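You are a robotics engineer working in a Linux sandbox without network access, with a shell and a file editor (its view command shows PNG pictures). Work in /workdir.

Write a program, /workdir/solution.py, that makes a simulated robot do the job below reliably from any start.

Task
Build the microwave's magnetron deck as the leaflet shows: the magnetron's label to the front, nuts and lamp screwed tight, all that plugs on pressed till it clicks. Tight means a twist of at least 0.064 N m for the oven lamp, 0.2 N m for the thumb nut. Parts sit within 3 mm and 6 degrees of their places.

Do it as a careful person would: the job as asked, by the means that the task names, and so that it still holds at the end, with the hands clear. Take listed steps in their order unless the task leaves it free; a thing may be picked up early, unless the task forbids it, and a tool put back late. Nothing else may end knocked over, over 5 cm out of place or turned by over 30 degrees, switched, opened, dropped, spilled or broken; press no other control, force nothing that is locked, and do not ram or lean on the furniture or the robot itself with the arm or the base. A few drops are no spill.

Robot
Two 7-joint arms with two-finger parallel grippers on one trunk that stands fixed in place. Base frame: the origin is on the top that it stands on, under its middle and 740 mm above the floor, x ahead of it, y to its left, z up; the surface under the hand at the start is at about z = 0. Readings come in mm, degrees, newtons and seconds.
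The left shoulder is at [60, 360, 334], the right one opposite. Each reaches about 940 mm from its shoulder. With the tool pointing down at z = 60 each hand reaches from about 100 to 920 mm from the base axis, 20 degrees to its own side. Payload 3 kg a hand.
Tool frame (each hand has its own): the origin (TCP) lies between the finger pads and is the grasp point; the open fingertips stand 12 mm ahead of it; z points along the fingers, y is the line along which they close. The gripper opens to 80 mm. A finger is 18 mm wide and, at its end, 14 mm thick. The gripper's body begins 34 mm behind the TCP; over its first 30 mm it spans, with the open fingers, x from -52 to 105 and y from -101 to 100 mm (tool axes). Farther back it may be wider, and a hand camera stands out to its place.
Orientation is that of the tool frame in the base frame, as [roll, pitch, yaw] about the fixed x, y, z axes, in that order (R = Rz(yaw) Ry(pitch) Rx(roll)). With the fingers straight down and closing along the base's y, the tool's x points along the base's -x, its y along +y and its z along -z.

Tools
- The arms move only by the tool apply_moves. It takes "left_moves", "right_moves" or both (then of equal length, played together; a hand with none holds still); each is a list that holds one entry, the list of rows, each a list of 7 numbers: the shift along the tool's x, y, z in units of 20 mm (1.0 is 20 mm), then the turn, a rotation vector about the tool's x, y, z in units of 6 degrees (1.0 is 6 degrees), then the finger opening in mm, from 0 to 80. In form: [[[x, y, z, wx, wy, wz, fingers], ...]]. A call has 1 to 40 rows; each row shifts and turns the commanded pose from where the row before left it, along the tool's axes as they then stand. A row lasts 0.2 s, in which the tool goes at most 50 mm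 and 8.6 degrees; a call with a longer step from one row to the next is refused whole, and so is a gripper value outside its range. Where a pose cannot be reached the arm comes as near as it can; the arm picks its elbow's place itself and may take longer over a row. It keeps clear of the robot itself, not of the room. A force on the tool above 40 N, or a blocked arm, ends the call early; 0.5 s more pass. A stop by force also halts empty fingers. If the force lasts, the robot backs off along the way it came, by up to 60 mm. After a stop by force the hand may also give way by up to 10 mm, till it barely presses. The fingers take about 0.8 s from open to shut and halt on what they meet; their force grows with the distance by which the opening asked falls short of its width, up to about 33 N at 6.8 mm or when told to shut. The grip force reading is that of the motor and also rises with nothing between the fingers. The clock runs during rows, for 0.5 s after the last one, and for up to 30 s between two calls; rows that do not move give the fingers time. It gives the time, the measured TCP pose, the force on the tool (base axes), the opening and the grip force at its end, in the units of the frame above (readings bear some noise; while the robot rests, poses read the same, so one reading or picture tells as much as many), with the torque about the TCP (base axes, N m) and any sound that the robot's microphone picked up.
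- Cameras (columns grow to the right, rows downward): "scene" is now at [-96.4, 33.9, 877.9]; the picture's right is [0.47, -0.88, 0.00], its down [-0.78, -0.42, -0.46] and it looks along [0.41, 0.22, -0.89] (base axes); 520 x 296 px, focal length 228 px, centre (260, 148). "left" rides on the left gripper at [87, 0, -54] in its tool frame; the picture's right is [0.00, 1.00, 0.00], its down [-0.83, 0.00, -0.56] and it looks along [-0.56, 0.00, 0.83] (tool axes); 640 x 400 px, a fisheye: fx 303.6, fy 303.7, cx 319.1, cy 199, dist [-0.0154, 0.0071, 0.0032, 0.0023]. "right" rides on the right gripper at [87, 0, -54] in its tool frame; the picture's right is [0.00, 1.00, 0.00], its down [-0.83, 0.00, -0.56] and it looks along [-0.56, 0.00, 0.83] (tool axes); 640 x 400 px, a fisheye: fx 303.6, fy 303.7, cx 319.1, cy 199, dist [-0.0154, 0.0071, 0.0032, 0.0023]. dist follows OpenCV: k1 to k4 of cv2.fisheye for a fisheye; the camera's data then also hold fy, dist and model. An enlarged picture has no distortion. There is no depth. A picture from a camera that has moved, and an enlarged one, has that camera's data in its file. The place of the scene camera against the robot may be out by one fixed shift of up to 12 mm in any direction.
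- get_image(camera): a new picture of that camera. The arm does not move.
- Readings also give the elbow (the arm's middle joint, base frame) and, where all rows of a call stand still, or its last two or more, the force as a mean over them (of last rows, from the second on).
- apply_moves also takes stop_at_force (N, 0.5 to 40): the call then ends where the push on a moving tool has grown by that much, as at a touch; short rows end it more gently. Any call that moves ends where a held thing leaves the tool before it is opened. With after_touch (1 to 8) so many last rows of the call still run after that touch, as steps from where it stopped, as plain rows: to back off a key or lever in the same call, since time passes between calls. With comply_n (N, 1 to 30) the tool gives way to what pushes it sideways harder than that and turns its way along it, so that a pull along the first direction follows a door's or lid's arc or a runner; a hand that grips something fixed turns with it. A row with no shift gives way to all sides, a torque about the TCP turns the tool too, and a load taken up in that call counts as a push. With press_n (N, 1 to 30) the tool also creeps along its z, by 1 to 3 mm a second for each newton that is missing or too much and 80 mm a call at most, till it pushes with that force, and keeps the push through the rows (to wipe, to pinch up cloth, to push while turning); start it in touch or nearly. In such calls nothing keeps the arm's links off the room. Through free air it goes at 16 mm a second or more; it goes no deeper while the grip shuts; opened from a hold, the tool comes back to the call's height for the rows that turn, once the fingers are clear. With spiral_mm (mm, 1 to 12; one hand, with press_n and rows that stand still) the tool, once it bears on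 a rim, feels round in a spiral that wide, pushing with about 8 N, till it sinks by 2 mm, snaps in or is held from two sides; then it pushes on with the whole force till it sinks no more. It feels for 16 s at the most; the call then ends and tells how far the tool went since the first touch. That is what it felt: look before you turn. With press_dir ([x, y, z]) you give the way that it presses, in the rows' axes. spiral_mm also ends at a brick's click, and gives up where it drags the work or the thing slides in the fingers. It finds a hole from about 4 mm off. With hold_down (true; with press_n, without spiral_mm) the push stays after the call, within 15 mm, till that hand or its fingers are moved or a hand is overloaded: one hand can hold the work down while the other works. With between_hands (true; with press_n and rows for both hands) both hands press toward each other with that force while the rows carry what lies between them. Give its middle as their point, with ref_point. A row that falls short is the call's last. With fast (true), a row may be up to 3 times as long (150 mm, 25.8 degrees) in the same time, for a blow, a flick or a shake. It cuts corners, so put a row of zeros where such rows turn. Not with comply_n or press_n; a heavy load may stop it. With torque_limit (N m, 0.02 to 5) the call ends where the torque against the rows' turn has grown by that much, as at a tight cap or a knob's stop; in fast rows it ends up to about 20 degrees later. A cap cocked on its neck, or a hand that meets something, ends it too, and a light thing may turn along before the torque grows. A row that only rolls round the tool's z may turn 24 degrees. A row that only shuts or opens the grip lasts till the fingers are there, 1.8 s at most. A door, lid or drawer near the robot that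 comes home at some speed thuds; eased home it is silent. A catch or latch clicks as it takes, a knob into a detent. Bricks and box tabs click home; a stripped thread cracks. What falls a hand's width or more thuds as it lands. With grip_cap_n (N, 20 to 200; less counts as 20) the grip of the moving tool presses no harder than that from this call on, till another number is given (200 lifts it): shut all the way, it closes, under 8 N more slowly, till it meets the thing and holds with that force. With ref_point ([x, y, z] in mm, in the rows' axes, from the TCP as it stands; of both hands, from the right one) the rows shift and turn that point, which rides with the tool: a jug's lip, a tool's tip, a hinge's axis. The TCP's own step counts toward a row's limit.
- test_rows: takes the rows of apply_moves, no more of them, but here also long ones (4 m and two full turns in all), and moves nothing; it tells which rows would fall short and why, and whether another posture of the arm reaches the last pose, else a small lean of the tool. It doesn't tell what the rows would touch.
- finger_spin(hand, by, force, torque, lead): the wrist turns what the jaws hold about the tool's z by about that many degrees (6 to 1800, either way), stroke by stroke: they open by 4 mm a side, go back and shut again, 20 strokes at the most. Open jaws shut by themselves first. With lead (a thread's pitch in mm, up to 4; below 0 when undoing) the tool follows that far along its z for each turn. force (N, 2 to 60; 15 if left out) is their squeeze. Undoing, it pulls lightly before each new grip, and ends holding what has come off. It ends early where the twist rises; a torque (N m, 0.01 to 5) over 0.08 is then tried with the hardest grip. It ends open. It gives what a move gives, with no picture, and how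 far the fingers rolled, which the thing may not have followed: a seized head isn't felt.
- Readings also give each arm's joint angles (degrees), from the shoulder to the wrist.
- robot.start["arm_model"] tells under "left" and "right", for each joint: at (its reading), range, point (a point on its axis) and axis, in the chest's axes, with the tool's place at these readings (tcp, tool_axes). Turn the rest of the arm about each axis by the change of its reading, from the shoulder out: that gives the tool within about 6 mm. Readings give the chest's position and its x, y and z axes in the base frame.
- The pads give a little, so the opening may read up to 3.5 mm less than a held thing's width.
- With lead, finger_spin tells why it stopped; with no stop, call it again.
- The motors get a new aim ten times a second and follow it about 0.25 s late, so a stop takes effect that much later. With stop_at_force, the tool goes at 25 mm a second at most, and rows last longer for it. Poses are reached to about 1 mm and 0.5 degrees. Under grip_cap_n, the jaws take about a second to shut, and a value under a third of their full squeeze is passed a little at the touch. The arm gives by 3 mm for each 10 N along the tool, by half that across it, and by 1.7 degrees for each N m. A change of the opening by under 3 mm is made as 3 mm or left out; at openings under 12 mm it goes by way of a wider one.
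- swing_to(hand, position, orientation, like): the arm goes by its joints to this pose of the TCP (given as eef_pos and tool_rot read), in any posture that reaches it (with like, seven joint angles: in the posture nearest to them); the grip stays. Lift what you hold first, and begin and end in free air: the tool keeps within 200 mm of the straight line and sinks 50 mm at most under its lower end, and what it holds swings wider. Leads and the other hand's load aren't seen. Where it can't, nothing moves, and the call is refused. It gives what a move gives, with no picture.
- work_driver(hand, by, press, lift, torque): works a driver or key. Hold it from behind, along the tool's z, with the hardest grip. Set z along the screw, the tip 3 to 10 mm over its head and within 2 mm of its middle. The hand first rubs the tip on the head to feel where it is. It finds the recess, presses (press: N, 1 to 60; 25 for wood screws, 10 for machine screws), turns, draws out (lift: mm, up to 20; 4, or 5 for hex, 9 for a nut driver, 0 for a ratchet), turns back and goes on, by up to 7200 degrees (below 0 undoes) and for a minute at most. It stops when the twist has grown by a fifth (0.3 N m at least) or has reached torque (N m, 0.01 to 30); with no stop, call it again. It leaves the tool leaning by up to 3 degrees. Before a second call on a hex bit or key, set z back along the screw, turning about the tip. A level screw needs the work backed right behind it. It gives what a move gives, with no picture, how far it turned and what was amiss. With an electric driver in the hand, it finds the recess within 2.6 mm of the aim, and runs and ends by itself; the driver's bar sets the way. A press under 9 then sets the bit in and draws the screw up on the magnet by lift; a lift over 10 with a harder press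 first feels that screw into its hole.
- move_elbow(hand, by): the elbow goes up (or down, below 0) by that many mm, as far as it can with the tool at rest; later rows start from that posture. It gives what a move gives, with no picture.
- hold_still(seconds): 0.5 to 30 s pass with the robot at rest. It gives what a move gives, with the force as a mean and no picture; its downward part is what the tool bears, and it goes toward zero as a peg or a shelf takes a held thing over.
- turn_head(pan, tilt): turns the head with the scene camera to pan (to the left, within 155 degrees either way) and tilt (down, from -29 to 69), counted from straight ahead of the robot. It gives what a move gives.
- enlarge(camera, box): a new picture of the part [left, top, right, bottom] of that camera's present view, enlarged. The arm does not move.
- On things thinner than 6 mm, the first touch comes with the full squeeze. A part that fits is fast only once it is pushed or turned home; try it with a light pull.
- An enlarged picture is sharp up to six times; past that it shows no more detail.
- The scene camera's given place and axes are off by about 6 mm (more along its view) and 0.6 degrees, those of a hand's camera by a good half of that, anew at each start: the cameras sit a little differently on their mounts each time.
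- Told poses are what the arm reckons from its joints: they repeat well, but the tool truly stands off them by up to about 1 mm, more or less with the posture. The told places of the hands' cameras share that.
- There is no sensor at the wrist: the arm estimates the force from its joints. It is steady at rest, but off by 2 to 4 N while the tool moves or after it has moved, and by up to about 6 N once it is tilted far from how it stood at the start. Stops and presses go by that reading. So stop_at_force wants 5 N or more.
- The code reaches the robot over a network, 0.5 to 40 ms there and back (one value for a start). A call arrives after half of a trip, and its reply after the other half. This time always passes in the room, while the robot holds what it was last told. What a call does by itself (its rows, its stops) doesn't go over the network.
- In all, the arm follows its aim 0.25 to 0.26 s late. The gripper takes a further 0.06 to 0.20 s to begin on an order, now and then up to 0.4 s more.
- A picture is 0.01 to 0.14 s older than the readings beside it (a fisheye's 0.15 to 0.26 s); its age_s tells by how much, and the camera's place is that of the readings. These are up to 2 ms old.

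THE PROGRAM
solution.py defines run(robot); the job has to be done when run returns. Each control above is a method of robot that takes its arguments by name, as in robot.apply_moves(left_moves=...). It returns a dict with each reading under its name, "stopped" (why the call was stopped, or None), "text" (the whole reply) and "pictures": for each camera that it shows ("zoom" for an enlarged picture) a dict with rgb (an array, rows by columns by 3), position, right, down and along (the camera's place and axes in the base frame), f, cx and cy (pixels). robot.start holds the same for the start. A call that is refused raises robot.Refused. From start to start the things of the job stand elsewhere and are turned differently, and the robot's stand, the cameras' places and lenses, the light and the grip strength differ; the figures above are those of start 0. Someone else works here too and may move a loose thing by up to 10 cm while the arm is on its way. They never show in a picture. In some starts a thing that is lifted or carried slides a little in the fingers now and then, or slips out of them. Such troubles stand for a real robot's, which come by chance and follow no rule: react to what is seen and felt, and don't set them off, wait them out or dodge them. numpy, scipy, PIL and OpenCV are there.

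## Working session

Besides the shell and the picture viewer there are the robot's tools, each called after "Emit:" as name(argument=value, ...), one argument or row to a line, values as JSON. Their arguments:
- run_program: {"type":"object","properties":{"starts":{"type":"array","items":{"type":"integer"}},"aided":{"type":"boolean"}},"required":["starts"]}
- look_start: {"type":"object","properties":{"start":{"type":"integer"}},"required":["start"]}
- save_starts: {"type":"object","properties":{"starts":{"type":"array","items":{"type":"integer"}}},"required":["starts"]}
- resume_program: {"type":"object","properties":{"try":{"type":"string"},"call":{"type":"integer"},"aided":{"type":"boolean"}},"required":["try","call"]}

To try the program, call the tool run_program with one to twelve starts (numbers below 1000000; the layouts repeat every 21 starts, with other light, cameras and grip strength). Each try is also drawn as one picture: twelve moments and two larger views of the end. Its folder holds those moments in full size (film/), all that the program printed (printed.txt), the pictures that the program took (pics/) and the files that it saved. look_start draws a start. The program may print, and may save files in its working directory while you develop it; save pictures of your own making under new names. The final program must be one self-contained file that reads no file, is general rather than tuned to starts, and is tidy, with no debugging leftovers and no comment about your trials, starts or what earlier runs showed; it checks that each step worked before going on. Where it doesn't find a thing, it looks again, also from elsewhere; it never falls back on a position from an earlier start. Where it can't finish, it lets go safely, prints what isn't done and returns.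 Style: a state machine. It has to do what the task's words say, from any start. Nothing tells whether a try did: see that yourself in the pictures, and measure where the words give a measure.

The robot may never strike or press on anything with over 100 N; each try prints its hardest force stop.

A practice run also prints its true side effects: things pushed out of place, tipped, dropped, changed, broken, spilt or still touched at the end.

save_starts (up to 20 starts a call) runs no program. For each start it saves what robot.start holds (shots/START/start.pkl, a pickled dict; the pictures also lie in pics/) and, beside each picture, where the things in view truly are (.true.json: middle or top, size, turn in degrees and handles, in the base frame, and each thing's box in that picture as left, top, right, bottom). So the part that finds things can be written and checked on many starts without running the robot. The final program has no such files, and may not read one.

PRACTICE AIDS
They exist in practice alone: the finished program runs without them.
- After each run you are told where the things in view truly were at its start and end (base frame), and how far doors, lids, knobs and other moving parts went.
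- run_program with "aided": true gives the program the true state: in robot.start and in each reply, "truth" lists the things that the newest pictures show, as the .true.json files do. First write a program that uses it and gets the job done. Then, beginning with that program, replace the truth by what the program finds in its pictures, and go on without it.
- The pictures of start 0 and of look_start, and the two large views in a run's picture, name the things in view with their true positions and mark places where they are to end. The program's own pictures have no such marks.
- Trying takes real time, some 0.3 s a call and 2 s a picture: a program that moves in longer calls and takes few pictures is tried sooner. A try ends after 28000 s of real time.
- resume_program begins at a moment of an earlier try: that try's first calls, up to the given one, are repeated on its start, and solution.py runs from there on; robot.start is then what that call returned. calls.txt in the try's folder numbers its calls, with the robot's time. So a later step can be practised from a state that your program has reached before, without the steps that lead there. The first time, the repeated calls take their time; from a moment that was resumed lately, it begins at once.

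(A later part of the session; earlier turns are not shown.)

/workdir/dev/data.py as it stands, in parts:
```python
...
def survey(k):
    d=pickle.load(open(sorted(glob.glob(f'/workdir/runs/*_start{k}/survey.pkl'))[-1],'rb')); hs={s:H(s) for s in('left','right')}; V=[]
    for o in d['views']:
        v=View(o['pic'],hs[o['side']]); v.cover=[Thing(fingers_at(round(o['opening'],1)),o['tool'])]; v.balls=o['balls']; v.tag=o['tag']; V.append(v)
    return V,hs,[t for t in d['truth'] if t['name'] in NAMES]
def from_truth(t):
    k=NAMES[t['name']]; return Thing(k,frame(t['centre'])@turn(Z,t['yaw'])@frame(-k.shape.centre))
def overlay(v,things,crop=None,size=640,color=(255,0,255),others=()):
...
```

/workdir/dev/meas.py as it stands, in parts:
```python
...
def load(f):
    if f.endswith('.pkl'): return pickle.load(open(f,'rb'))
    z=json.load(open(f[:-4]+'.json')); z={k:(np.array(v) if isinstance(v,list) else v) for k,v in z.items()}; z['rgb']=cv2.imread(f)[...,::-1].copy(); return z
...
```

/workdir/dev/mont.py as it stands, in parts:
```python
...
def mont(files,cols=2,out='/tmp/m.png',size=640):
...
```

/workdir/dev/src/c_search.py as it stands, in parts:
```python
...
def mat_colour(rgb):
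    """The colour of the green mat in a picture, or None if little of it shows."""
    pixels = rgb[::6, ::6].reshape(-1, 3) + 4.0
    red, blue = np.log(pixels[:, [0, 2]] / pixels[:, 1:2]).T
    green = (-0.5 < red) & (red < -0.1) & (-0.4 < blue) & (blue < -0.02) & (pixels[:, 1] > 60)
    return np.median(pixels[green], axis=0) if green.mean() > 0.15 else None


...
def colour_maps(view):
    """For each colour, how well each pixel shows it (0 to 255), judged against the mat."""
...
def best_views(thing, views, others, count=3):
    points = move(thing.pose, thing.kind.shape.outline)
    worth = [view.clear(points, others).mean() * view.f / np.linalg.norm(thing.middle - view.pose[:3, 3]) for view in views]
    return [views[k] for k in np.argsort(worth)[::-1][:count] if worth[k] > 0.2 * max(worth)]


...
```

```bash
cd /workdir/dev; cat src/d_arm.py src/e_body.py; cat lib.py data.py tdet.py fake.py mont.py; cat ../solution.py
```

```text
# ---------------------------------------------------------------------------
# The arms: kinematics and bulk
# ---------------------------------------------------------------------------

UPPER_ARM, ELBOW, FOREARM, WRIST, REACH = 316.0, 82.5, 384.0, 88.0, 207.0
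LINKS = ((0, 0, 0), (0, -90, 0), (0, 90, UPPER_ARM), (ELBOW, 90, 0), (-ELBOW, -90, FOREARM), (0, 90, 0),
         (WRIST, 90, REACH))
JOINT_ZEROS = np.array([0, 0, 0, 0, 0, 180.0, 0])
JOINT_SENSES = {'left': np.array([-1, 1, -1, -1, -1, -1, -1]), 'right': np.array([1, 1, 1, -1, 1, -1, 1])}
HALF_TURN = np.diag([-1.0, -1.0, 1.0])
TWISTS = {degrees: turn(X, degrees)[:3, :3] for degrees in (-90, 0, 90)}

# Balls that cover the arm: link (-1 is the foot, 6 the tool), middle in that link's frame, radius.
ARM_BALLS = np.array([
    (-1, -85, 0, -290, 80), (-1, -5, 45, -310, 62), (-1, -5, -45, -310, 62), (-1, 0, 0, -250, 74),
    (0, 0, 0, -170, 64), (0, 0, -35, -85, 66), (0, 0, -65, 0, 68), (1, 0, 0, 0, 62), (1, 0, 0, 65, 68),
    (1, 0, -80, 45, 76), (2, 0, 0, -165, 68), (2, 0, 0, -95, 62), (2, 45, 35, -40, 62),
    (3, 0, 0, -52, 64), (3, 0, 0, 52, 64), (3, -50, 45, 30, 62), (4, 0, 0, -275, 62), (4, 0, 15, -215, 60),
    (4, 0, 62, -160, 42), (4, 0, 85, -110, 38), (4, 0, 88, -55, 44), (4, 0, 72, 0, 58),
    (5, 0, 0, -5, 54), (5, 88, 28, 0, 56), (5, 88, -25, 0, 54), (6, 0, 0, -128, 52), (6, 55, 0, -125, 38),
    (6, -55, 0, -125, 38), (6, 95, 0, -64, 28), (6, 55, 0, -82, 26), (6, -38, 0, -60, 28),
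    *[(6, 0, y, z, 32) for y in (-80, -40, 0, 40, 80) for z in (-55, -86)],
    *[(6, 0, y, -8, 23) for y in (-48, -24, 0, 24, 48)]], float)
FOOT, TRUNK, FOREARM_BALLS, OUTER_ARM, HAND_BALLS = slice(0, 5), slice(0, 13), slice(16, 20), slice(19, None), slice(28, None)


def about_z(radians):
    cosine, sine = np.cos(radians), np.sin(radians)
    axes = np.zeros(np.shape(radians) + (3, 3))
    axes[..., 0, 0], axes[..., 0, 1], axes[..., 1, 0], axes[..., 1, 1], axes[..., 2, 2] = cosine, -sine, sine, cosine, 1
    return axes


class Arm:
    """Joint angles are in degrees, as the robot reads them."""

    def __init__(self, side, limits):
        self.shoulder = np.array([60.0, 360.0 if side == 'left' else -360.0, 334.0])
        self.senses = JOINT_SENSES[side]
        self.low, self.high = np.array(limits, float).T

    def links(self, joints):
        """Origins and axes of the foot and the seven links; the last is the tool."""
        joints = np.radians(np.asarray(joints, float) * self.senses + JOINT_ZEROS)
        origins = [np.broadcast_to(self.shoulder, joints.shape[:-1] + (3,))]
        axes = [np.broadcast_to(np.eye(3), joints.shape[:-1] + (3, 3))]
        for index, (sideways, degrees, along) in enumerate(LINKS):
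            turned = axes[-1] @ TWISTS[degrees] @ about_z(joints[..., index])
            origins.append(origins[-1] + axes[-1][..., 0] * sideways + turned[..., 2] * along)
            axes.append(turned)
        axes[-1] = axes[-1] @ HALF_TURN
        return np.stack(origins, -2), np.stack(axes, -3)

    def tool(self, joints):
        origins, axes = self.links(joints)
        return frame(origins[-1], axes[-1])

    def balls(self, joints, table=ARM_BALLS):
        """Middles and radii of the balls that cover the arm."""
        origins, axes = self.links(joints)
        link = table[:, 0].astype(int) + 1
        centres = origins[..., link, :] + (axes[..., link, :, :] @ table[:, 1:4, None])[..., 0]
        return np.concatenate([centres, np.broadcast_to(table[:, 4:], centres.shape[:-1] + (1,))], -1)

    def postures(self, pose, step=3.0):
        """The joint angles that reach the pose, for the last joint in steps over its range."""
        last = np.radians(np.arange(self.low[6], self.high[6], step) * self.senses[6])
        sixth_axes = pose[:3, :3] @ HALF_TURN @ about_z(-last) @ TWISTS[-90]
        wrist = pose[:3, 3] - self.shoulder - REACH * pose[:3, 2] - WRIST * sixth_axes[..., 0]
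        upper, lower = np.hypot(UPPER_ARM, ELBOW), np.hypot(FOREARM, ELBOW)
        found = []
        with np.errstate(invalid='ignore'):
            fourth = (np.arccos((upper ** 2 + lower ** 2 - (wrist ** 2).sum(-1)) / (2 * upper * lower))
                      + np.arctan2(UPPER_ARM, ELBOW) + np.arctan2(FOREARM, ELBOW) - 2 * np.pi)
            across = ELBOW - ELBOW * np.cos(fourth) - UPPER_ARM * np.sin(fourth)
            along = ELBOW * np.sin(fourth) - UPPER_ARM * np.cos(fourth) - FOREARM
            back = -np.einsum('nji,nj->ni', sixth_axes, wrist)
            lean = np.arcsin(back[:, 2] / across)
            for fifth in (lean, np.pi - lean):
                sixth = np.arctan2(along, across * np.cos(fifth)) - np.arctan2(back[:, 1], back[:, 0])
                outer = TWISTS[90] @ about_z(fourth) @ TWISTS[-90] @ about_z(fifth) @ TWISTS[90] @ about_z(sixth)
                inner = sixth_axes @ outer.swapaxes(1, 2)
                for sign in BOTH:
                    found.append(np.column_stack([np.arctan2(sign * inner[:, 1, 2], sign * inner[:, 0, 2]),
                                                  sign * np.arccos(np.clip(inner[:, 2, 2], -1, 1)),
                                                  np.arctan2(sign * inner[:, 2, 1], -sign * inner[:, 2, 0]),
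                                                  fourth, fifth, sixth, last]))
            middle = (self.low + self.high) / 2
            joints = ((np.degrees(np.vstack(found)) - JOINT_ZEROS) * self.senses - middle + 180) % 360 - 180 + middle
            return joints[self.margin(joints) > 3]

    def margin(self, joints):
        return np.minimum(joints - self.low, self.high - joints).min(-1)

    def strain(self, joints):
        """How awkward a posture is: near a joint's end, stretched out, or with the arm wrung."""
        room = np.minimum(joints - self.low, self.high - joints)
        return (4 * np.exp(-room / 7).sum(-1) + 4 * np.exp((28 - joints[..., 3]) / 10)
                + ((joints[..., [0, 2, 4]] / [110, 130, 90]) ** 2).sum(-1))

    def nearest(self, pose, joints):
        """The posture for this pose that follows on from `joints`, or None."""
        found = self.postures(pose, 1.5)
        if not len(found):
            return None
        return found[np.argmin(((found - joints) ** 2).sum(1) + 30 * self.strain(found))]


CAMERA = frame((87, 0, -54), np.column_stack([Y, np.cross(unit((-0.5612, 0, 0.8277)), Y), unit((-0.5612, 0, 0.8277))]))
TIP = 12.25


def gripper_boxes(opening):
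    """Low and high corners of the boxes that make up the gripper, in the tool's frame."""
    boxes = [((-21, -102, -107), (21, 102, -34)), ((-53, -17, -80), (-20, 17, -42)), ((74, -14, -81), (112, 14, -46)),
             ((20, -10, -100), (80, 10, -64)), ((-88, -50, -160), (88, 50, -107))]
    for half, inner, outer, back, front in ((6.4, 0, 14.4, 0, TIP), (8.8, 0, 14.4, -5.5, 9.8), (9.3, 8.4, 19, -11, -5.5),
                                            (10, 11, 22.6, -17, -11), (10.5, 12.5, 26, -34, -17)):
        boxes += [((-half, opening / 2 + inner, back), (half, opening / 2 + outer, front)),
                  ((-half, -opening / 2 - outer, back), (half, -opening / 2 - inner, front))]
    return np.array(boxes, float)


@cache
def fingers_at(opening):
    solids = []
    outline = [(x * side, z) for side in BOTH for x, z in ((8.8, -5.5), (8.8, 9.3), (6.3, 11.8))]
    for side in BOTH:
        for colour, inner, outer in (('black', 0, 9.5), ('metal', 9.5, 14.35)):
            solids.append(Solid([(x, side * (opening / 2 + y), z) for x, z in outline for y in (inner, outer)], colour))
        sections = ((8.8, 8.4, 16, -5.5), (10.5, 18.5, 26, -23), (10.5, 12.5, 26, -34))
        solids.append(Solid([(x * k, side * (opening / 2 + y), z) for x, *ys, z in sections for y in ys for k in BOTH],
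                            weight=0))
    return Kind('fingers', Shape(solids + [box(40, 202, (-105, -34), weight=0)], 0.7))


# ---------------------------------------------------------------------------
# What stands in the way
# ---------------------------------------------------------------------------

def box_distance(offsets):
    """Signed distance from a box, given how far a point lies outside its sides along each axis."""
    outside = np.maximum(offsets, 0)
    return np.sqrt(np.einsum('...k,...k', outside, outside)) + np.minimum(offsets.max(-1), 0)


class Room:
    """The things as rough boxes, and the other arm, against which a whole arm with its load is checked."""

    def __init__(self, things, arm, other, load=None):
        self.arm, self.other = arm, other
        self.table = ARM_BALLS if load is None else np.vstack([ARM_BALLS, [(6, *point, 6) for point in load]])
        self.radii = self.table[:, 4]
        blocks = [(thing.pose @ pose, half) for thing in things for pose, half in thing.kind.shape.blocks]
        self.axes = np.hstack([pose[:3, :3] for pose, _ in blocks]).astype(np.float32)
        self.centres = np.concatenate([pose[:3, 3] @ pose[:3, :3] for pose, _ in blocks]).astype(np.float32)
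        self.halves = np.concatenate([half for _, half in blocks]).astype(np.float32)

    def clearance(self, joints, with_hand=True):
        """The least room around the arm, for each posture."""
        centres = self.arm.balls(np.atleast_2d(joints), self.table)[..., :3]

        def between(part, others, radii):
            own = centres[:, part]
            squares = (own ** 2).sum(-1)[..., None] + (others ** 2).sum(-1)[..., None, :] - 2 * own @ others.swapaxes(-1, -2)
            return (np.sqrt(np.maximum(squares, 0)) - self.radii[part, None] - radii).min((1, 2))

        moving = slice(TRUNK.stop - 3, None if with_hand else HAND_BALLS.start - 3)
        offsets = np.abs(centres[:, moving].astype(np.float32) @ self.axes - self.centres) - self.halves
        things = box_distance(offsets.reshape(*offsets.shape[:2], -1, 3)).min(-1)
        return np.min([(np.minimum(things, centres[:, moving, 2]) - self.radii[moving]).min(1),
                       between(slice(FOOT.stop, None), self.other[:, :3], self.other[:, 3]),
                       between(OUTER_ARM, centres[:, TRUNK], self.radii[TRUNK]) + 10,
                       between(HAND_BALLS, centres[:, FOREARM_BALLS], self.radii[FOREARM_BALLS]) + 20], axis=0)

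    def passes(self, start, end, margin):
        """Whether the straight way between two postures keeps the margin, or what its ends have of it."""
        count = 3 + int((np.abs(end - start) @ [8, 8, 6, 6, 3, 3, 1.5]) / 25)
        room = self.clearance(np.linspace(start, end, count))
        steps = np.arange(count)
        return bool((room >= np.minimum(margin, np.minimum(room[0] + 2 * steps, room[-1] + 2 * steps[::-1])) - 1).all())

    def route(self, start, end, margin, random):
        """Postures by way of which the arm gets from start to end, or None."""
        if self.passes(start, end, margin):
            return [end]
        raised = np.array([0, -25, 0, 130, 0, 75, 0])
        for spread in (20, 45, 70):
            stops = start + (end - start) * random.uniform(-0.1, 1.1, (400, 1))
            stops += (raised - stops) * [0, 1, 1, 1, 1, 1, 0] * random.uniform(0, spread / 60, (400, 1))
            stops += random.normal(0, spread, (400, 7)) * random.uniform(0.1, 0.8, (400, 1))
            stops = stops[self.arm.margin(stops) > 6]
            stops = np.vstack([start, end, stops[self.clearance(stops) > margin + 5][:120]])
            lengths = np.linalg.norm((stops[:, None] - stops) * [1.5, 1.5, 1.2, 1.2, 0.8, 0.8, 0.4], axis=2) + 15
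            lengths[0, 1] = lengths[1, 0] = np.inf
            proven = set()
            for _ in range(250):
                before = dijkstra(lengths, indices=1, return_predecessors=True)[1]
                if before[0] < 0:
                    break
                way = [0]
                while way[-1] != 1:
                    way.append(before[way[-1]])
                for a, b in itertools.pairwise(way):
                    if (a, b) not in proven and not self.passes(stops[a], stops[b], margin):
                        lengths[a, b] = lengths[b, a] = np.inf
                        break
                    proven.add((a, b))
                else:
                    return list(stops[way[1:]])
        return None


class Spot:
    """The things around one place in their true shapes, against which the gripper is checked."""

    def __init__(self, things, centre):
        points, planes = [np.zeros((1, 3))], [np.array([[0, 0, 1.0, 0]])]
        for thing in things:
            shape, local = thing.kind.shape, move(inv(thing.pose), centre)
            near = [s for s in shape.solids if s.distance(local) < 220]
            planes += [solid.planes @ inv(thing.pose) for solid in near]
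            if near:
                points.append(move(thing.pose, shape.wires[np.linalg.norm(shape.wires - local, axis=1) < 230]))
        self.points = np.vstack(points).astype(np.float32)
        self.planes = np.vstack(planes).astype(np.float32)
        self.firsts = np.cumsum([0] + [len(p) for p in planes[:-1]])

    def clearance(self, pose, opening, cap=12.0):
        """The room around the fingers, and around the rest of the gripper."""
        boxes = gripper_boxes(opening)
        corners = move(pose, np.where(CORNER_SIGNS, boxes[:, :1], boxes[:, 1:]).reshape(-1, 3)).astype(np.float32)
        room = np.maximum.reduceat(corners @ self.planes[:, :3].T + self.planes[:, 3], self.firsts, axis=1)
        room = np.minimum(room.reshape(len(boxes), -1).min(1), cap)
        if room.min() > 0:
            local = move(inv(pose).astype(np.float32), self.points)
            for group in (slice(0, 5), slice(5, None)):
                low, high = boxes[group, 0], boxes[group, 1]
                near = local[((local > low.min(0) - cap) & (local < high.max(0) + cap)).all(1)][:, None]
                room[group] = np.minimum(room[group], box_distance(np.maximum(low - near, near - high)).min(0, initial=cap))
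        return room[5:].min(), room[:5].min()


CORNER_SIGNS = np.array(list(itertools.product((False, True), repeat=3)))


# ---------------------------------------------------------------------------
# Moving and looking
# ---------------------------------------------------------------------------

DOWN = turn(Y, 180)
WIDE = 80.0
MARGIN = 18.0
AIM = CAMERA @ turn(X, 8)


class Setback(Exception):
    """A step did not go as planned."""


def cheapest(options, rate, least=0.0):
    """The result with the lowest cost. Options are (first cost, option); `rate` gives (further cost, result) or None."""
    best = None
    for cost, option in sorted(options, key=lambda entry: entry[0]):
        if best and cost + least >= best[0]:
            break
        rated = rate(option)
        if rated and (best is None or cost + rated[0] < best[0]):
            best = (cost + rated[0], rated[1])
    return best


class Hand:
    def __init__(self, side, start):
        self.side = side
        self.arm = Arm(side, start['arm_model'][side]['range'])
        self.lens = {key: start['pictures'][side][key] for key in ('f', 'cx', 'cy')}
< truncated lines 278-304 >
... = []
        self.random = np.random.default_rng(0)

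    def call(self, control, **arguments):
        try:
            reply = getattr(self.robot, control)(**arguments)
        except self.robot.Refused as refusal:
            raise Setback(f'{control} was refused: {refusal}') from None
        if 'left_eef_pos' in reply:
            for hand in self.hands:
                hand.read(reply)
        return reply

    def other(self, hand):
        return self.hands[hand is self.hands[0]]

    def room(self, hand, load=None, hold=None):
        """What the hand has to keep clear of once the other is parked."""
        if load is None:
            load, hold = hand.load, hand.hold
        other = self.other(hand)
        return Room([thing for thing in self.things if thing is not load], hand.arm, other.arm.balls(other.parked),
                    None if load is None else move(hold, load.kind.shape.outline))

    def travel(self, hand, goal):
        """Parks the other arm, and takes this one through free air to the posture."""
        other = self.other(hand)
        if np.abs(other.joints - other.parked).max() > 10:
            room = self.room(other)
            room.other = hand.arm.balls(hand.joints)
            self.swing(other, other.parked, room)
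        self.active = hand
        self.swing(hand, goal, self.room(hand))

    def swing(self, hand, goal, room):
        way = room.route(hand.joints, goal, MARGIN, self.random)
        if way is None:
            raise Setback('no free way for the arm')
        for start, end in zip([hand.joints, *way], way):
            count = int(np.ceil((np.abs(end - start) / [50, 50, 50, 50, 70, 70, 130]).max()))
            for joints in np.linspace(start, end, count + 1)[1:]:
                pose = hand.arm.tool(joints)
                reply = self.call('swing_to', hand=hand.side, position=pose[:3, 3].tolist(), like=joints.tolist(),
                                  orientation=Rotation.from_matrix(pose[:3, :3]).as_euler('xyz', degrees=True).tolist())
                if reply['stopped']:
                    raise Setback(f'the arm was stopped: {reply["stopped"]}')

    def glide(self, hand, *poses, step=30.0, degrees=7.0, **options):
        """Takes the tool straight from pose to pose, by at most `step` and `degrees` a row."""
        rows, here = [], hand.pose
        for pose in poses:
            distance, turned = gap(here, pose)
            count = max(1, int(np.ceil(max(distance / step, turned / degrees))))
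            for a, b in itertools.pairwise(blend(here, pose, k / count) for k in range(count + 1)):
                change = inv(a) @ b
                rows.append([*(change[:3, 3] / 20).tolist(), *(rotvec(change) / 6).tolist(), float(hand.asked)])
            here = pose
        for first in range(0, len(rows), 40):
            reply = self.call('apply_moves', **{hand.side + '_moves': [rows[first:first + 40]]}, **options)
            if reply['stopped']:
                break
        return reply

    def stay(self, hand, rows, **options):
        return self.call('apply_moves', **{hand.side + '_moves': [[[0.0] * 6 + [float(hand.asked)]] * rows]}, **options)

    def open_to(self, hand, opening, **options):
        hand.asked = opening
        return self.stay(hand, 2, **options)

    def picture(self, hand, points, border=0.15):
        """An enlarged picture of the points by the hand's camera."""
        self.call('hold_still', seconds=0.5)
        local = move(inv(hand.pose @ CAMERA @ hand.correction), points)
        off_axis = np.arctan2(np.linalg.norm(local[:, :2], axis=1), local[:, 2])[:, None]
        pixels = unit(local[:, :2]) * off_axis * hand.lens['f'] + [hand.lens['cx'], hand.lens['cy']]
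        low, high = np.clip([pixels.min(0), pixels.max(0)], 0, [640, 400])
        half = int(np.clip((high - low).max() * (0.5 + border), 55, 165))
        column, row = np.clip((low + high) / 2, half, [640 - half, 400 - half]).astype(int).tolist()
        reply = self.call('enlarge', camera=hand.side, box=[column - half, row - half, column + half, row + half])
        view = View(reply['pictures']['zoom'], hand)
        view.cover = [Thing(fingers_at(round(hand.opening, 1)), hand.pose)]
        other = self.other(hand)
        view.balls = np.vstack([hand.arm.balls(hand.joints)[:OUTER_ARM.start], other.arm.balls(other.joints)])
        return view

    def look(self, points, distance, rate_direction, hands=None):
        """Takes a camera to where it sees the points best, and returns its picture.

        rate_direction gives the cost of looking from a direction (from the points to the eye).
        """
        target = (points.min(0) + points.max(0)) / 2
        sights, rooms = {}, {hand: self.room(hand) for hand in hands or self.hands}
        options = []
        for index, direction in enumerate(DIRECTIONS):
            first = rate_direction(direction)
            for farther, roll in itertools.product((1.0, 1.4), range(0, 360, 30)):
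                pose = frame(target + direction * distance * farther) @ align(Z, -direction) @ turn(Z, roll) @ inv(AIM)
                for hand in rooms:
                    outward = unit((pose[:3, 3] - hand.arm.shoulder) * [1, 1, 0])
                    awkward = 2 * (1 + pose[2, 2]) + 0.4 * (1 + pose[:3, 0] @ outward) + 0.8 * (hand is not self.active)
                    options.append((first + awkward + 3 * (farther - 1), (hand, pose, (index, farther))))

        def rate(option):
            hand, pose, key = option
            eye = move(pose, CAMERA[:3, 3])
            if key not in sights:
                sights[key] = in_sight(eye, points, [thing for thing in self.things if thing.kind is not UNKNOWN])
            postures = hand.arm.postures(pose, 5)
            costs = hand.arm.strain(postures) + np.abs(postures - hand.joints).mean(1) / 50
            for k in np.argsort(costs)[:5:2]:
                if rooms[hand].clearance(postures[k])[0] > MARGIN + 12:
                    balls = np.vstack([hand.arm.balls(postures[k])[:OUTER_ARM.start], rooms[hand].other])
                    seen = sights[key] & in_sight(eye, points, (), balls)
                    return costs[k] + 10 * (1 - seen.mean()), (hand, postures[k])
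            return None

        best = cheapest(options, rate, 2.0)
        if best is None:
            raise Setback('no place to look from')
        hand, joints = best[1]
        self.travel(hand, joints)
        if hand.asked != WIDE and not hand.load:
            self.open_to(hand, WIDE)
        return self.picture(hand, points)


"""loads all pieces of the solution into this module (with true file names in tracebacks)"""
import os,glob as _g
os.environ.setdefault('OMP_NUM_THREADS','1'); os.environ.setdefault('OPENBLAS_NUM_THREADS','1')
for _f in sorted(_g.glob('/workdir/dev/src/*.py')): exec(compile(open(_f).read(),_f,'exec'))
from lib import *
import pickle,glob,time,json
from mont import mont
NAMES={'magnetron deck':DECK,'mesh gasket':GASKET,'magnetron':MAGNETRON,'fan motor':MOTOR,'air duct':DUCT,'capacitor':CAPACITOR,'rubber grommet':GROMMET,'thumb nut':NUT,'thermal cutout':CUTOUT,'filter box lid':LID,'blower wheel':WHEEL,'cartridge fuse':FUSE,'power relay':RELAY,'terminal boot':BOOT,'oven lamp':LAMP}
class H:
    def __init__(s,side): s.side=side; s.correction=np.eye(4); s.cast=None
def survey(k):
    d=pickle.load(open(sorted(glob.glob(f'/workdir/runs/*_start{k}/survey.pkl'))[-1],'rb')); hs={s:H(s) for s in('left','right')}; V=[]
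    for o in d['views']:
        v=View(o['pic'],hs[o['side']]); v.cover=[Thing(fingers_at(round(o['opening'],1)),o['tool'])]; v.balls=o['balls']; v.tag=o['tag']; V.append(v)
    return V,hs,[t for t in d['truth'] if t['name'] in NAMES]
def from_truth(t):
    k=NAMES[t['name']]; return Thing(k,frame(t['centre'])@turn(Z,t['yaw'])@frame(-k.shape.centre))
def overlay(v,things,crop=None,size=640,color=(255,0,255),others=()):
    im=v.rgb[...,::-1].copy(); A=np.array([[size/640,0,0],[0,size/640,0.]])
    if crop is not None:
        c=v.project(crop.middle); r=1.35*crop.kind.shape.radius*v.f/np.linalg.norm(crop.middle-v.pose[:3,3]); k=size/2/r; A=np.array([[k,0,size/2-k*c[0]],[0,k,size/2-k*c[1]]])
    im=cv2.warpAffine(im,A,(size,size),flags=cv2.INTER_CUBIC)
    for t in things:
        s=Sighting(v,t.kind.shape,[inv(v.pose)@t.pose],[o for o in others if o is not t],own=t.kind.name=='fingers'); s.search(1)
        for q in s.pixels*A[0,0]+A[:,2]: cv2.circle(im,tuple((q*16).astype(int)),8,color,-1,cv2.LINE_AA,4)
    return im
from data import *
import sys
C=pickle.load(open('/workdir/dev/calib.pkl','rb'))
def run(k,show=False):
    V,hs,T=survey(k); t0=time.time()
    for s,h in hs.items(): h.mat=np.median([c for v in V if v.hand is h for c in [mat_colour(v.rgb)] if c is not None],0)
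    S=[v for v in V if v.tag=='survey']; known=[Thing(MAST,np.eye(4))]; log=[]
    q,deck=detect(DECK,S,known,lambda p:100<p[0]<480 and abs(p[1])<600,tries=1)[0]; log.append('deck %.2f %.1f'%(q,gap(deck.pose,C[k][1])[0]))
    for s in hs: hs[s].correction=C[k][0][s]
    robot_mask.cache_clear()
    deck=Thing(DECK,C[k][1]); known.append(deck)
    V=[v for v in V if v.tag!='fingers']
    ev=[Evidence(v,LEAFLET,known) for v in S]; pl=np.array([620,deck.pose[1,3],0])+grid(14,10)
    sc=pooled(ev,0,[-90],pl)[0]; g=Thing(LEAFLET,frame(pl[sc.argmax()])@turn(Z,-90)@LEAFLET.resting(-Z))
    lf,a=refine(g,best_views(g,V,known),known,(15,10,6,3),*LEAFLET.slack); known.append(lf); log.append('leaflet %.2f %.2f %s %s'%(sc.max(),a,g.pose[:2,3].round(),lf.pose[:2,3].round(1)))
    def allowed(p):
        x,y,_=move(inv(lf.pose),p); return abs(x)<750 and y<205 and p[0]>-110
    out=[]; yaws=np.arange(-126,-53,12.)
    for kind,n in((MAGNETRON,1),(MOTOR,1),(DUCT,1),(LID,1),(WHEEL,1),(CAPACITOR,1),(RELAY,1),(GASKET,1),(BOOT,1),(LAMP,1),(CUTOUT,1),(FUSE,1),(NUT,4),(GROMMET,2),(TRAYS[2],1),(TRAYS[1],1),(TRAYS[0],1),(TRAYS[3],1)):
        t=time.time(); r=detect(kind,V,known,allowed,n,yaws if kind in TRAYS[:2] else None); s=kind.name[:9]
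        for q,th in r:
            known.append(th); tr=[x for x in T if NAMES[x['name']] is kind]
            e=min([(np.linalg.norm(th.middle-x['centre']),x['tilt']) for x in tr],default=(-1,0)); tilt=angle(th.pose[:3,2],Z)
            if kind.flips: tilt=min(tilt,180-tilt)
            bad=e[0]>2.5 or (tr and kind is not FUSE and abs(tilt-e[1])>5)
            s+=' %.2f'%q+(' !!(%.1f t%d/%d)'%(e[0],tilt,e[1]) if bad else '?' if e[0]<0 and kind.grips else '')
        log.append(s+(' MISSING' if len(r)<n else '')+(' [%.1fs]'%(time.time()-t) if time.time()-t>2 else ''))
    print(k,'%.0fs'%(time.time()-t0),'; '.join(log),flush=True)
    pickle.dump([(t.kind.name,t.pose) for t in known],open(f'/workdir/dev/world{k}.pkl','wb'))
    if show: mont([overlay(best_views(t,V,[o for o in known if o is not t])[0],[t],t,300,others=known) for t in known[1:]],6,size=300)
if __name__=='__main__':
    for k in sys.argv[1:]: run(int(k),len(sys.argv)==2)
"""a robot without physics, to try planners offline"""
import pickle,numpy as np,json
from lib import *
class Fake:
    class Refused(Exception): pass
    def __init__(s,k):
        s.start=pickle.load(open(f'/workdir/shots/{k}/start.pkl','rb')); s.st={k:v for k,v in s.start.items() if k not in('pictures','arm_model')}; s.n=0
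        d=json.load(open(f'/workdir/shots/{k}/pics/000_scene.true.json')); s.st['truth']=d['things'] if isinstance(d,dict) else d
    def swing_to(s,hand,position,orientation,like):
        s.st[hand+'_eef_pos']=position; s.st[hand+'_tool_rot']=orientation; s.st[hand+'_joint angles']=like; s.n+=1; return s.st
    def hold_still(s,seconds): return s.st
    def apply_moves(s,**k): return s.st
    def enlarge(s,camera,box):
        T=frame(s.st[camera+'_eef_pos'],Rotation.from_euler('xyz',s.st[camera+'_tool_rot'],degrees=True).as_matrix())@CAMERA
        return dict(s.st,pictures=dict(zoom=dict(rgb=np.zeros((640,640,3),np.uint8),position=T[:3,3],right=T[:3,0],down=T[:3,1],along=T[:3,2],f=600,cx=320,cy=320)))
import sys, numpy as np, cv2
def mont(files,cols=2,out='/tmp/m.png',size=640):
    ims=[]
    for f in files:
        im=cv2.imread(f) if isinstance(f,str) else f
        s=size/max(im.shape[:2]); im=cv2.resize(im,None,fx=s,fy=s,interpolation=cv2.INTER_AREA if s<1 else cv2.INTER_CUBIC)
        if isinstance(f,str): cv2.putText(im,f.split('/')[-1][:-4],(4,14),0,0.45,(0,255,255),1)
        ims.append(im)
    H=max(i.shape[0] for i in ims); W=max(i.shape[1] for i in ims)
    ims=[cv2.copyMakeBorder(i,0,H-i.shape[0],0,W-i.shape[1],0) for i in ims]
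    while len(ims)%cols: ims.append(ims[0]*0)
    cv2.imwrite(out,np.vstack([np.hstack(ims[i:i+cols]) for i in range(0,len(ims),cols)]))
if __name__=='__main__':
    mont(sys.argv[3:],int(sys.argv[1]),size=int(sys.argv[2]))
import sys,time,pickle; sys.path.insert(0,'/workdir/dev')
from lib import *
def run(robot):
    sys.stdout=open('log.txt','w',buffering=1)
    b=Body(robot); truth={}
    for h in b.hands: b.glide(h,shift(z=420-h.pose[2,3])@h.pose,shift(min(0,480-h.pose[0,3]),0,430-h.pose[2,3])@h.pose)
    b.things=[Thing(MAST,np.eye(4)),Thing(UNKNOWN,np.eye(4)),Thing(WALL,shift(680)@turn(Z,-90))]+[Thing(LEAFLET,shift(470,y)@turn(Z,-90)) for y in(-100,300)]
    call=b.call
    def c(n,**k):
        r=call(n,**k)
        for t in r.get('truth') or []: truth[t['name'],tuple(t['centre'])]=t
        if n=='enlarge': b.zoom=r['pictures']['zoom']
        return r
    b.call=c; out=[]
    def keep(v,tag): out.append(dict(tag=tag,pic=b.zoom,side=v.hand.side,tool=v.tool,opening=v.hand.opening,balls=v.balls))
    grid=np.array(list(itertools.product(np.linspace(-190,190,7),np.linspace(-190,190,7),[5])))
    for x,y,h in((470,700,0),(170,700,0),(470,380,0),(190,380,0),(190,70,0),(470,70,0),(470,-240,1),(190,-240,1),(170,-560,1),(470,-560,1)):
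        t=time.process_time()
        try: v=b.look(grid+[x,y,0],500,lambda d:angle(d,Z)/12)
        except Setback as e: print(e); continue
        print(x,y,v.hand.side,v.pose[:3,3].round(),v.hand.joints.round(),'%.1f'%(time.process_time()-t),round(v.f)); keep(v,'survey')
        if not any(o['tag']=='fingers' and o['side']==v.hand.side for o in out):
            keep(b.picture(v.hand,move(v.hand.pose,[(x,y,z) for x in(-9,9) for y in(-55,55) for z in(-6,12)]),.03),'fingers')
    d=[t for t in truth.values() if t['name']=='magnetron deck'][0]
    D=shift(*d['centre'][:2])@turn(Z,d['yaw'])
    for hand in b.hands[::-1]:
        used=[]
        for i in range(3):
            x=[-110,110,0][i]
            v=b.look(move(D,[(x+a,y,45) for a in(-105,0,105) for y in(-100,0,100)]+[(x,0,70)]),340,lambda d:abs(angle(d,Z)-35)/15+sum(max(0,55-angle(d,u))/10 for u in used),[hand])
            used.append(unit(v.pose[:3,3]-move(D,(x,0,30)))); keep(v,'deck'); print('deck',hand.side,v.pose[:3,3].round(),v.hand.joints.round())
    pickle.dump(dict(views=out,truth=list(truth.values())),open('survey.pkl','wb'))
```

```bash
cd /workdir/dev; sed -n 24,60p src/e_body.py; ls /workdir /workdir/runs /workdir/shots
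```

```text
    return best


class Hand:
    def __init__(self, side, start):
        self.side = side
        self.arm = Arm(side, start['arm_model'][side]['range'])
        self.lens = {key: start['pictures'][side][key] for key in ('f', 'cx', 'cy')}
        self.correction = np.eye(4)
        self.asked = WIDE
        self.load = self.hold = None
        sign = np.sign(self.arm.shoulder[1])
        parked = self.arm.postures(shift(190, 720 * sign, 420) @ turn(Z, 70 * sign) @ DOWN)
        self.parked = parked[np.argmin(self.arm.strain(parked))]
        self.read(start)

    def read(self, reply):
        turned = Rotation.from_euler('xyz', reply[self.side + '_tool_rot'], degrees=True)
        self.pose = frame(reply[self.side + '_eef_pos'], turned.as_matrix())
        self.joints = np.array(reply[self.side + '_joint angles'], float)
        self.opening = float(reply[self.side + '_opening'])
        self.force = np.array(reply[self.side + '_force'], float)
        self.torque = np.array(reply[self.side + '_torque'], float)
        if self.load:
            self.load.pose = self.pose @ self.hold


class Body:
    """The robot, and the things that it knows of."""

    def __init__(self, robot):
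        self.robot = robot
        self.hands = [Hand(side, robot.start) for side in ('left', 'right')]
        self.active = self.hands[0]
        self.things = []
        self.random = np.random.default_rng(0)

/workdir:
dev
pics
runs
shots
solution.py
start0

/workdir/runs:
002_start1
003_start0
004_start0
005_start0
006_start0
007_start2
007_start4
008_start2
008_start4
009_start8
010_start0
010_start1
010_start2
010_start3
010_start4
010_start5
010_start6
010_start7
010_start8
010_start9

/workdir/shots:
0
1
10
11
12
13
14
15
16
17
18
19
2
3
4
5
6
7
8
9
```

View /tmp/m.png

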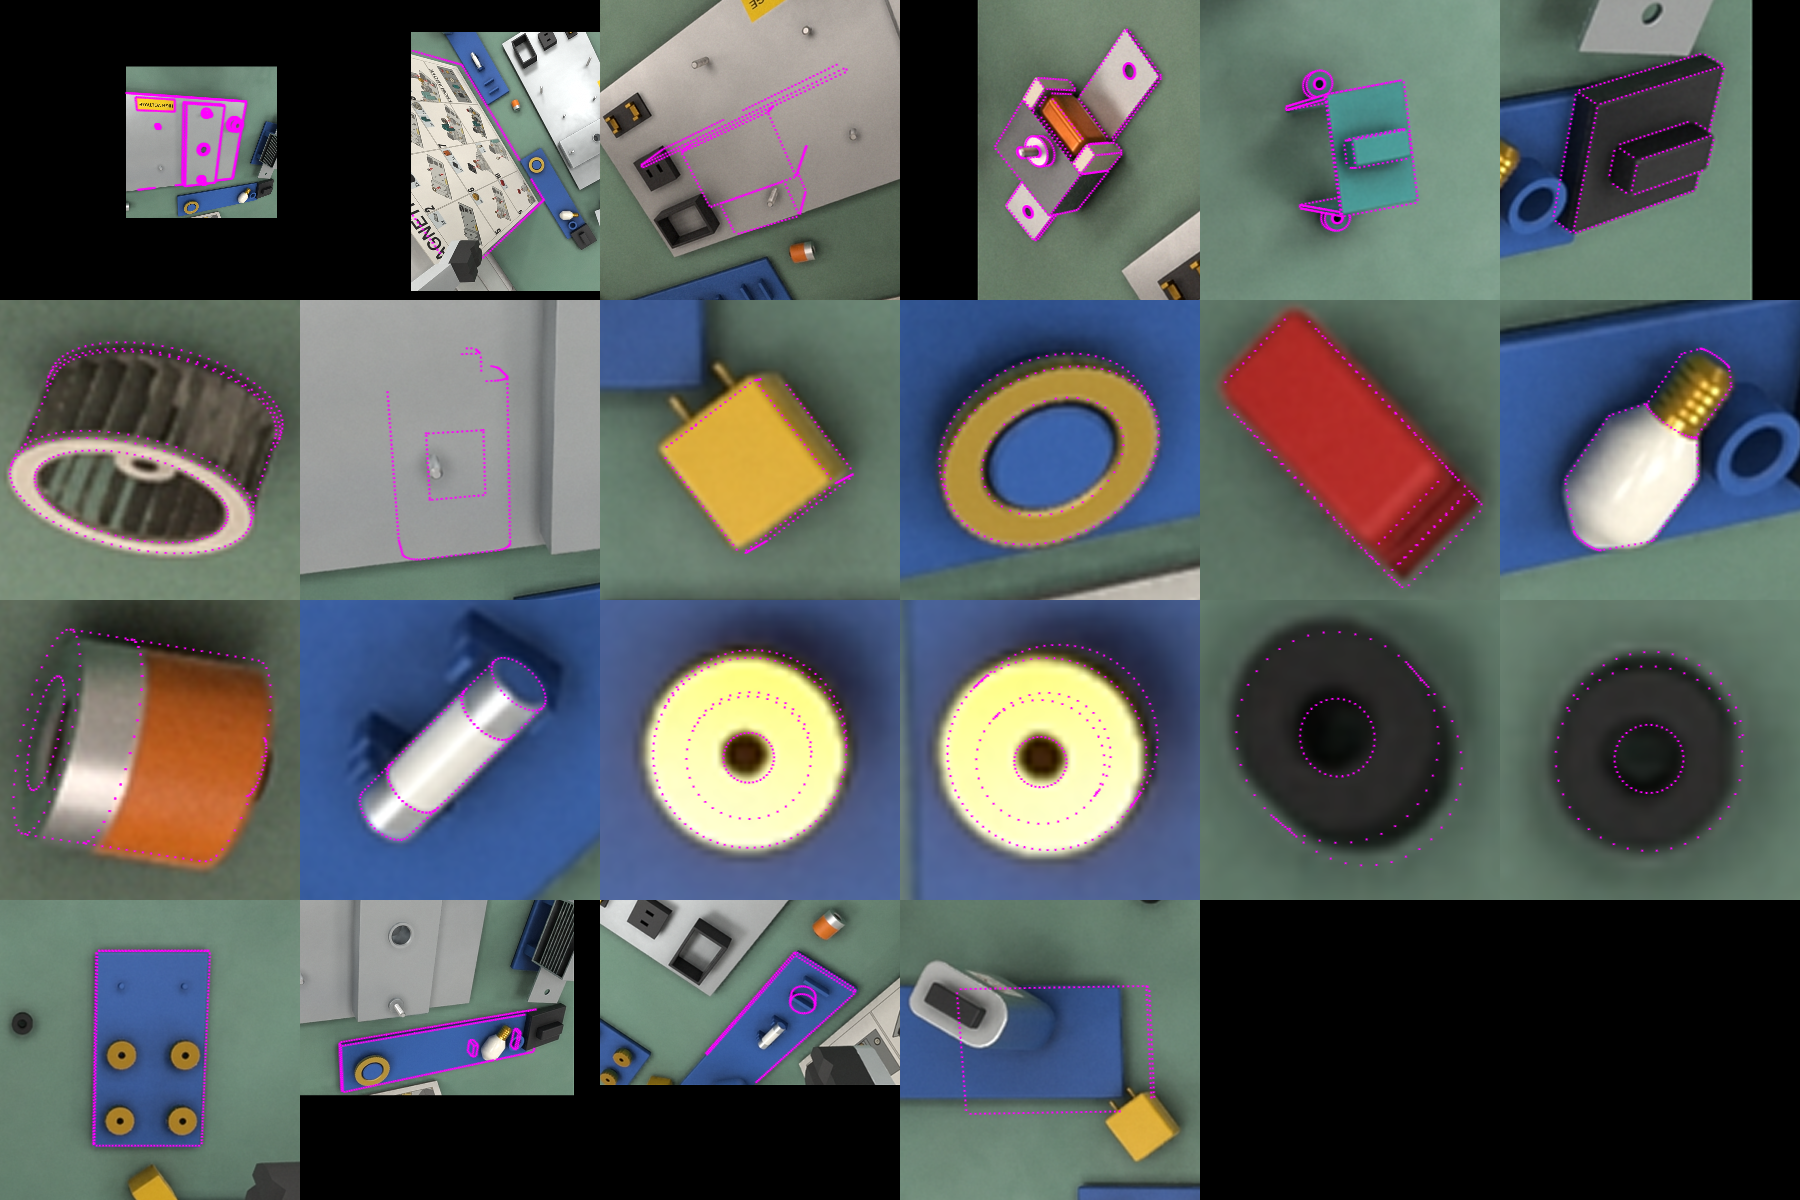

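```bash
cd /workdir/dev; cat > tcol.py <<'E'
from data import *
import sys
C=pickle.load(open('/workdir/dev/calib.pkl','rb'))
PAL=np.array([(0,0,0),(70,70,70),(150,150,150),(255,255,255),(0,220,255),(0,120,255),(0,0,220),(180,180,0),(255,60,0),(60,130,60)],np.uint8)
out=[]
for a in sys.argv[1:]:
    k,name=a.split(':'); k=int(k); V,hs,T=survey(k)
    for s,h in hs.items(): h.mat=np.median([c for v in V if v.hand is h for c in [mat_colour(v.rgb)] if c is not None],0); h.correction=C[k][0][s]
    t=[x for x in T if x['name'].endswith(name)][0]; th=from_truth(t); print(t)
    for v in best_views(th,[v for v in V if v.tag=='survey'],[],2):
        m=colour_maps(v); lab=PAL[(m*np.array([1,1.01,1.02,1.03,1.04,1.05,1.06,1.07,1.08,1.09])[:,None,None]).argmax(0)]; lab[m.max(0)<128]=(255,0,255)
        out.append(overlay(v,[],th,300)); keep=v.rgb; v.rgb=lab[...,::-1]; out.append(overlay(v,[],th,300)); v.rgb=keep
mont(out,4 if len(out)<9 else 6,size=300)
E
python3 tcol.py 3:magnetron 3:capacitor 3:wheel 0:magnetron 1:magnetron 2:magnetron 4:capacitor 5:magnetron 6:capacitor
```

```text
{'name': 'magnetron', 'centre': [321.0, 594.0, 65.0], 'size': [86.0, 180.0, 105.0], 'yaw': -100.0, 'tilt': 0, 'foot_top_z': [12.0, 117.0]}
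{'name': 'capacitor', 'centre': [495.0, -55.0, 53.0], 'size': [50.0, 32.0, 89.0], 'yaw': -121.0, 'tilt': 0, 'foot_top_z': [8.0, 97.0]}
{'name': 'blower wheel', 'centre': [82.0, 553.0, 14.0], 'size': [54.0, 54.0, 28.0], 'yaw': -27.0, 'tilt': 0, 'foot_top_z': [0.0, 28.0]}
{'name': 'magnetron', 'centre': [211.0, 543.0, 65.0], 'size': [86.0, 180.0, 105.0], 'yaw': -88.0, 'tilt': 0, 'foot_top_z': [12.0, 117.0]}
{'name': 'magnetron', 'centre': [237.0, 381.0, 54.0], 'size': [86.0, 180.0, 105.0], 'yaw': 84.0, 'tilt': 14, 'foot_top_z': [-20.0, 129.0]}
{'name': 'magnetron', 'centre': [281.0, 342.0, 65.0], 'size': [86.0, 180.0, 105.0], 'yaw': -97.0, 'tilt': 0, 'foot_top_z': [12.0, 117.0]}
{'name': 'capacitor', 'centre': [398.0, -349.0, 45.0], 'size': [50.0, 32.0, 89.0], 'yaw': -47.0, 'tilt': 0, 'foot_top_z': [0.0, 89.0]}
{'name': 'magnetron', 'centre': [231.0, 391.0, 65.0], 'size': [86.0, 180.0, 105.0], 'yaw': -118.0, 'tilt': 0, 'foot_top_z': [12.0, 117.0]}
{'name': 'capacitor', 'centre': [581.0, -138.0, 16.0], 'size': [50.0, 32.0, 89.0], 'yaw': -65.0, 'tilt': 90, 'foot_top_z': [0.0, 32.0]}
```

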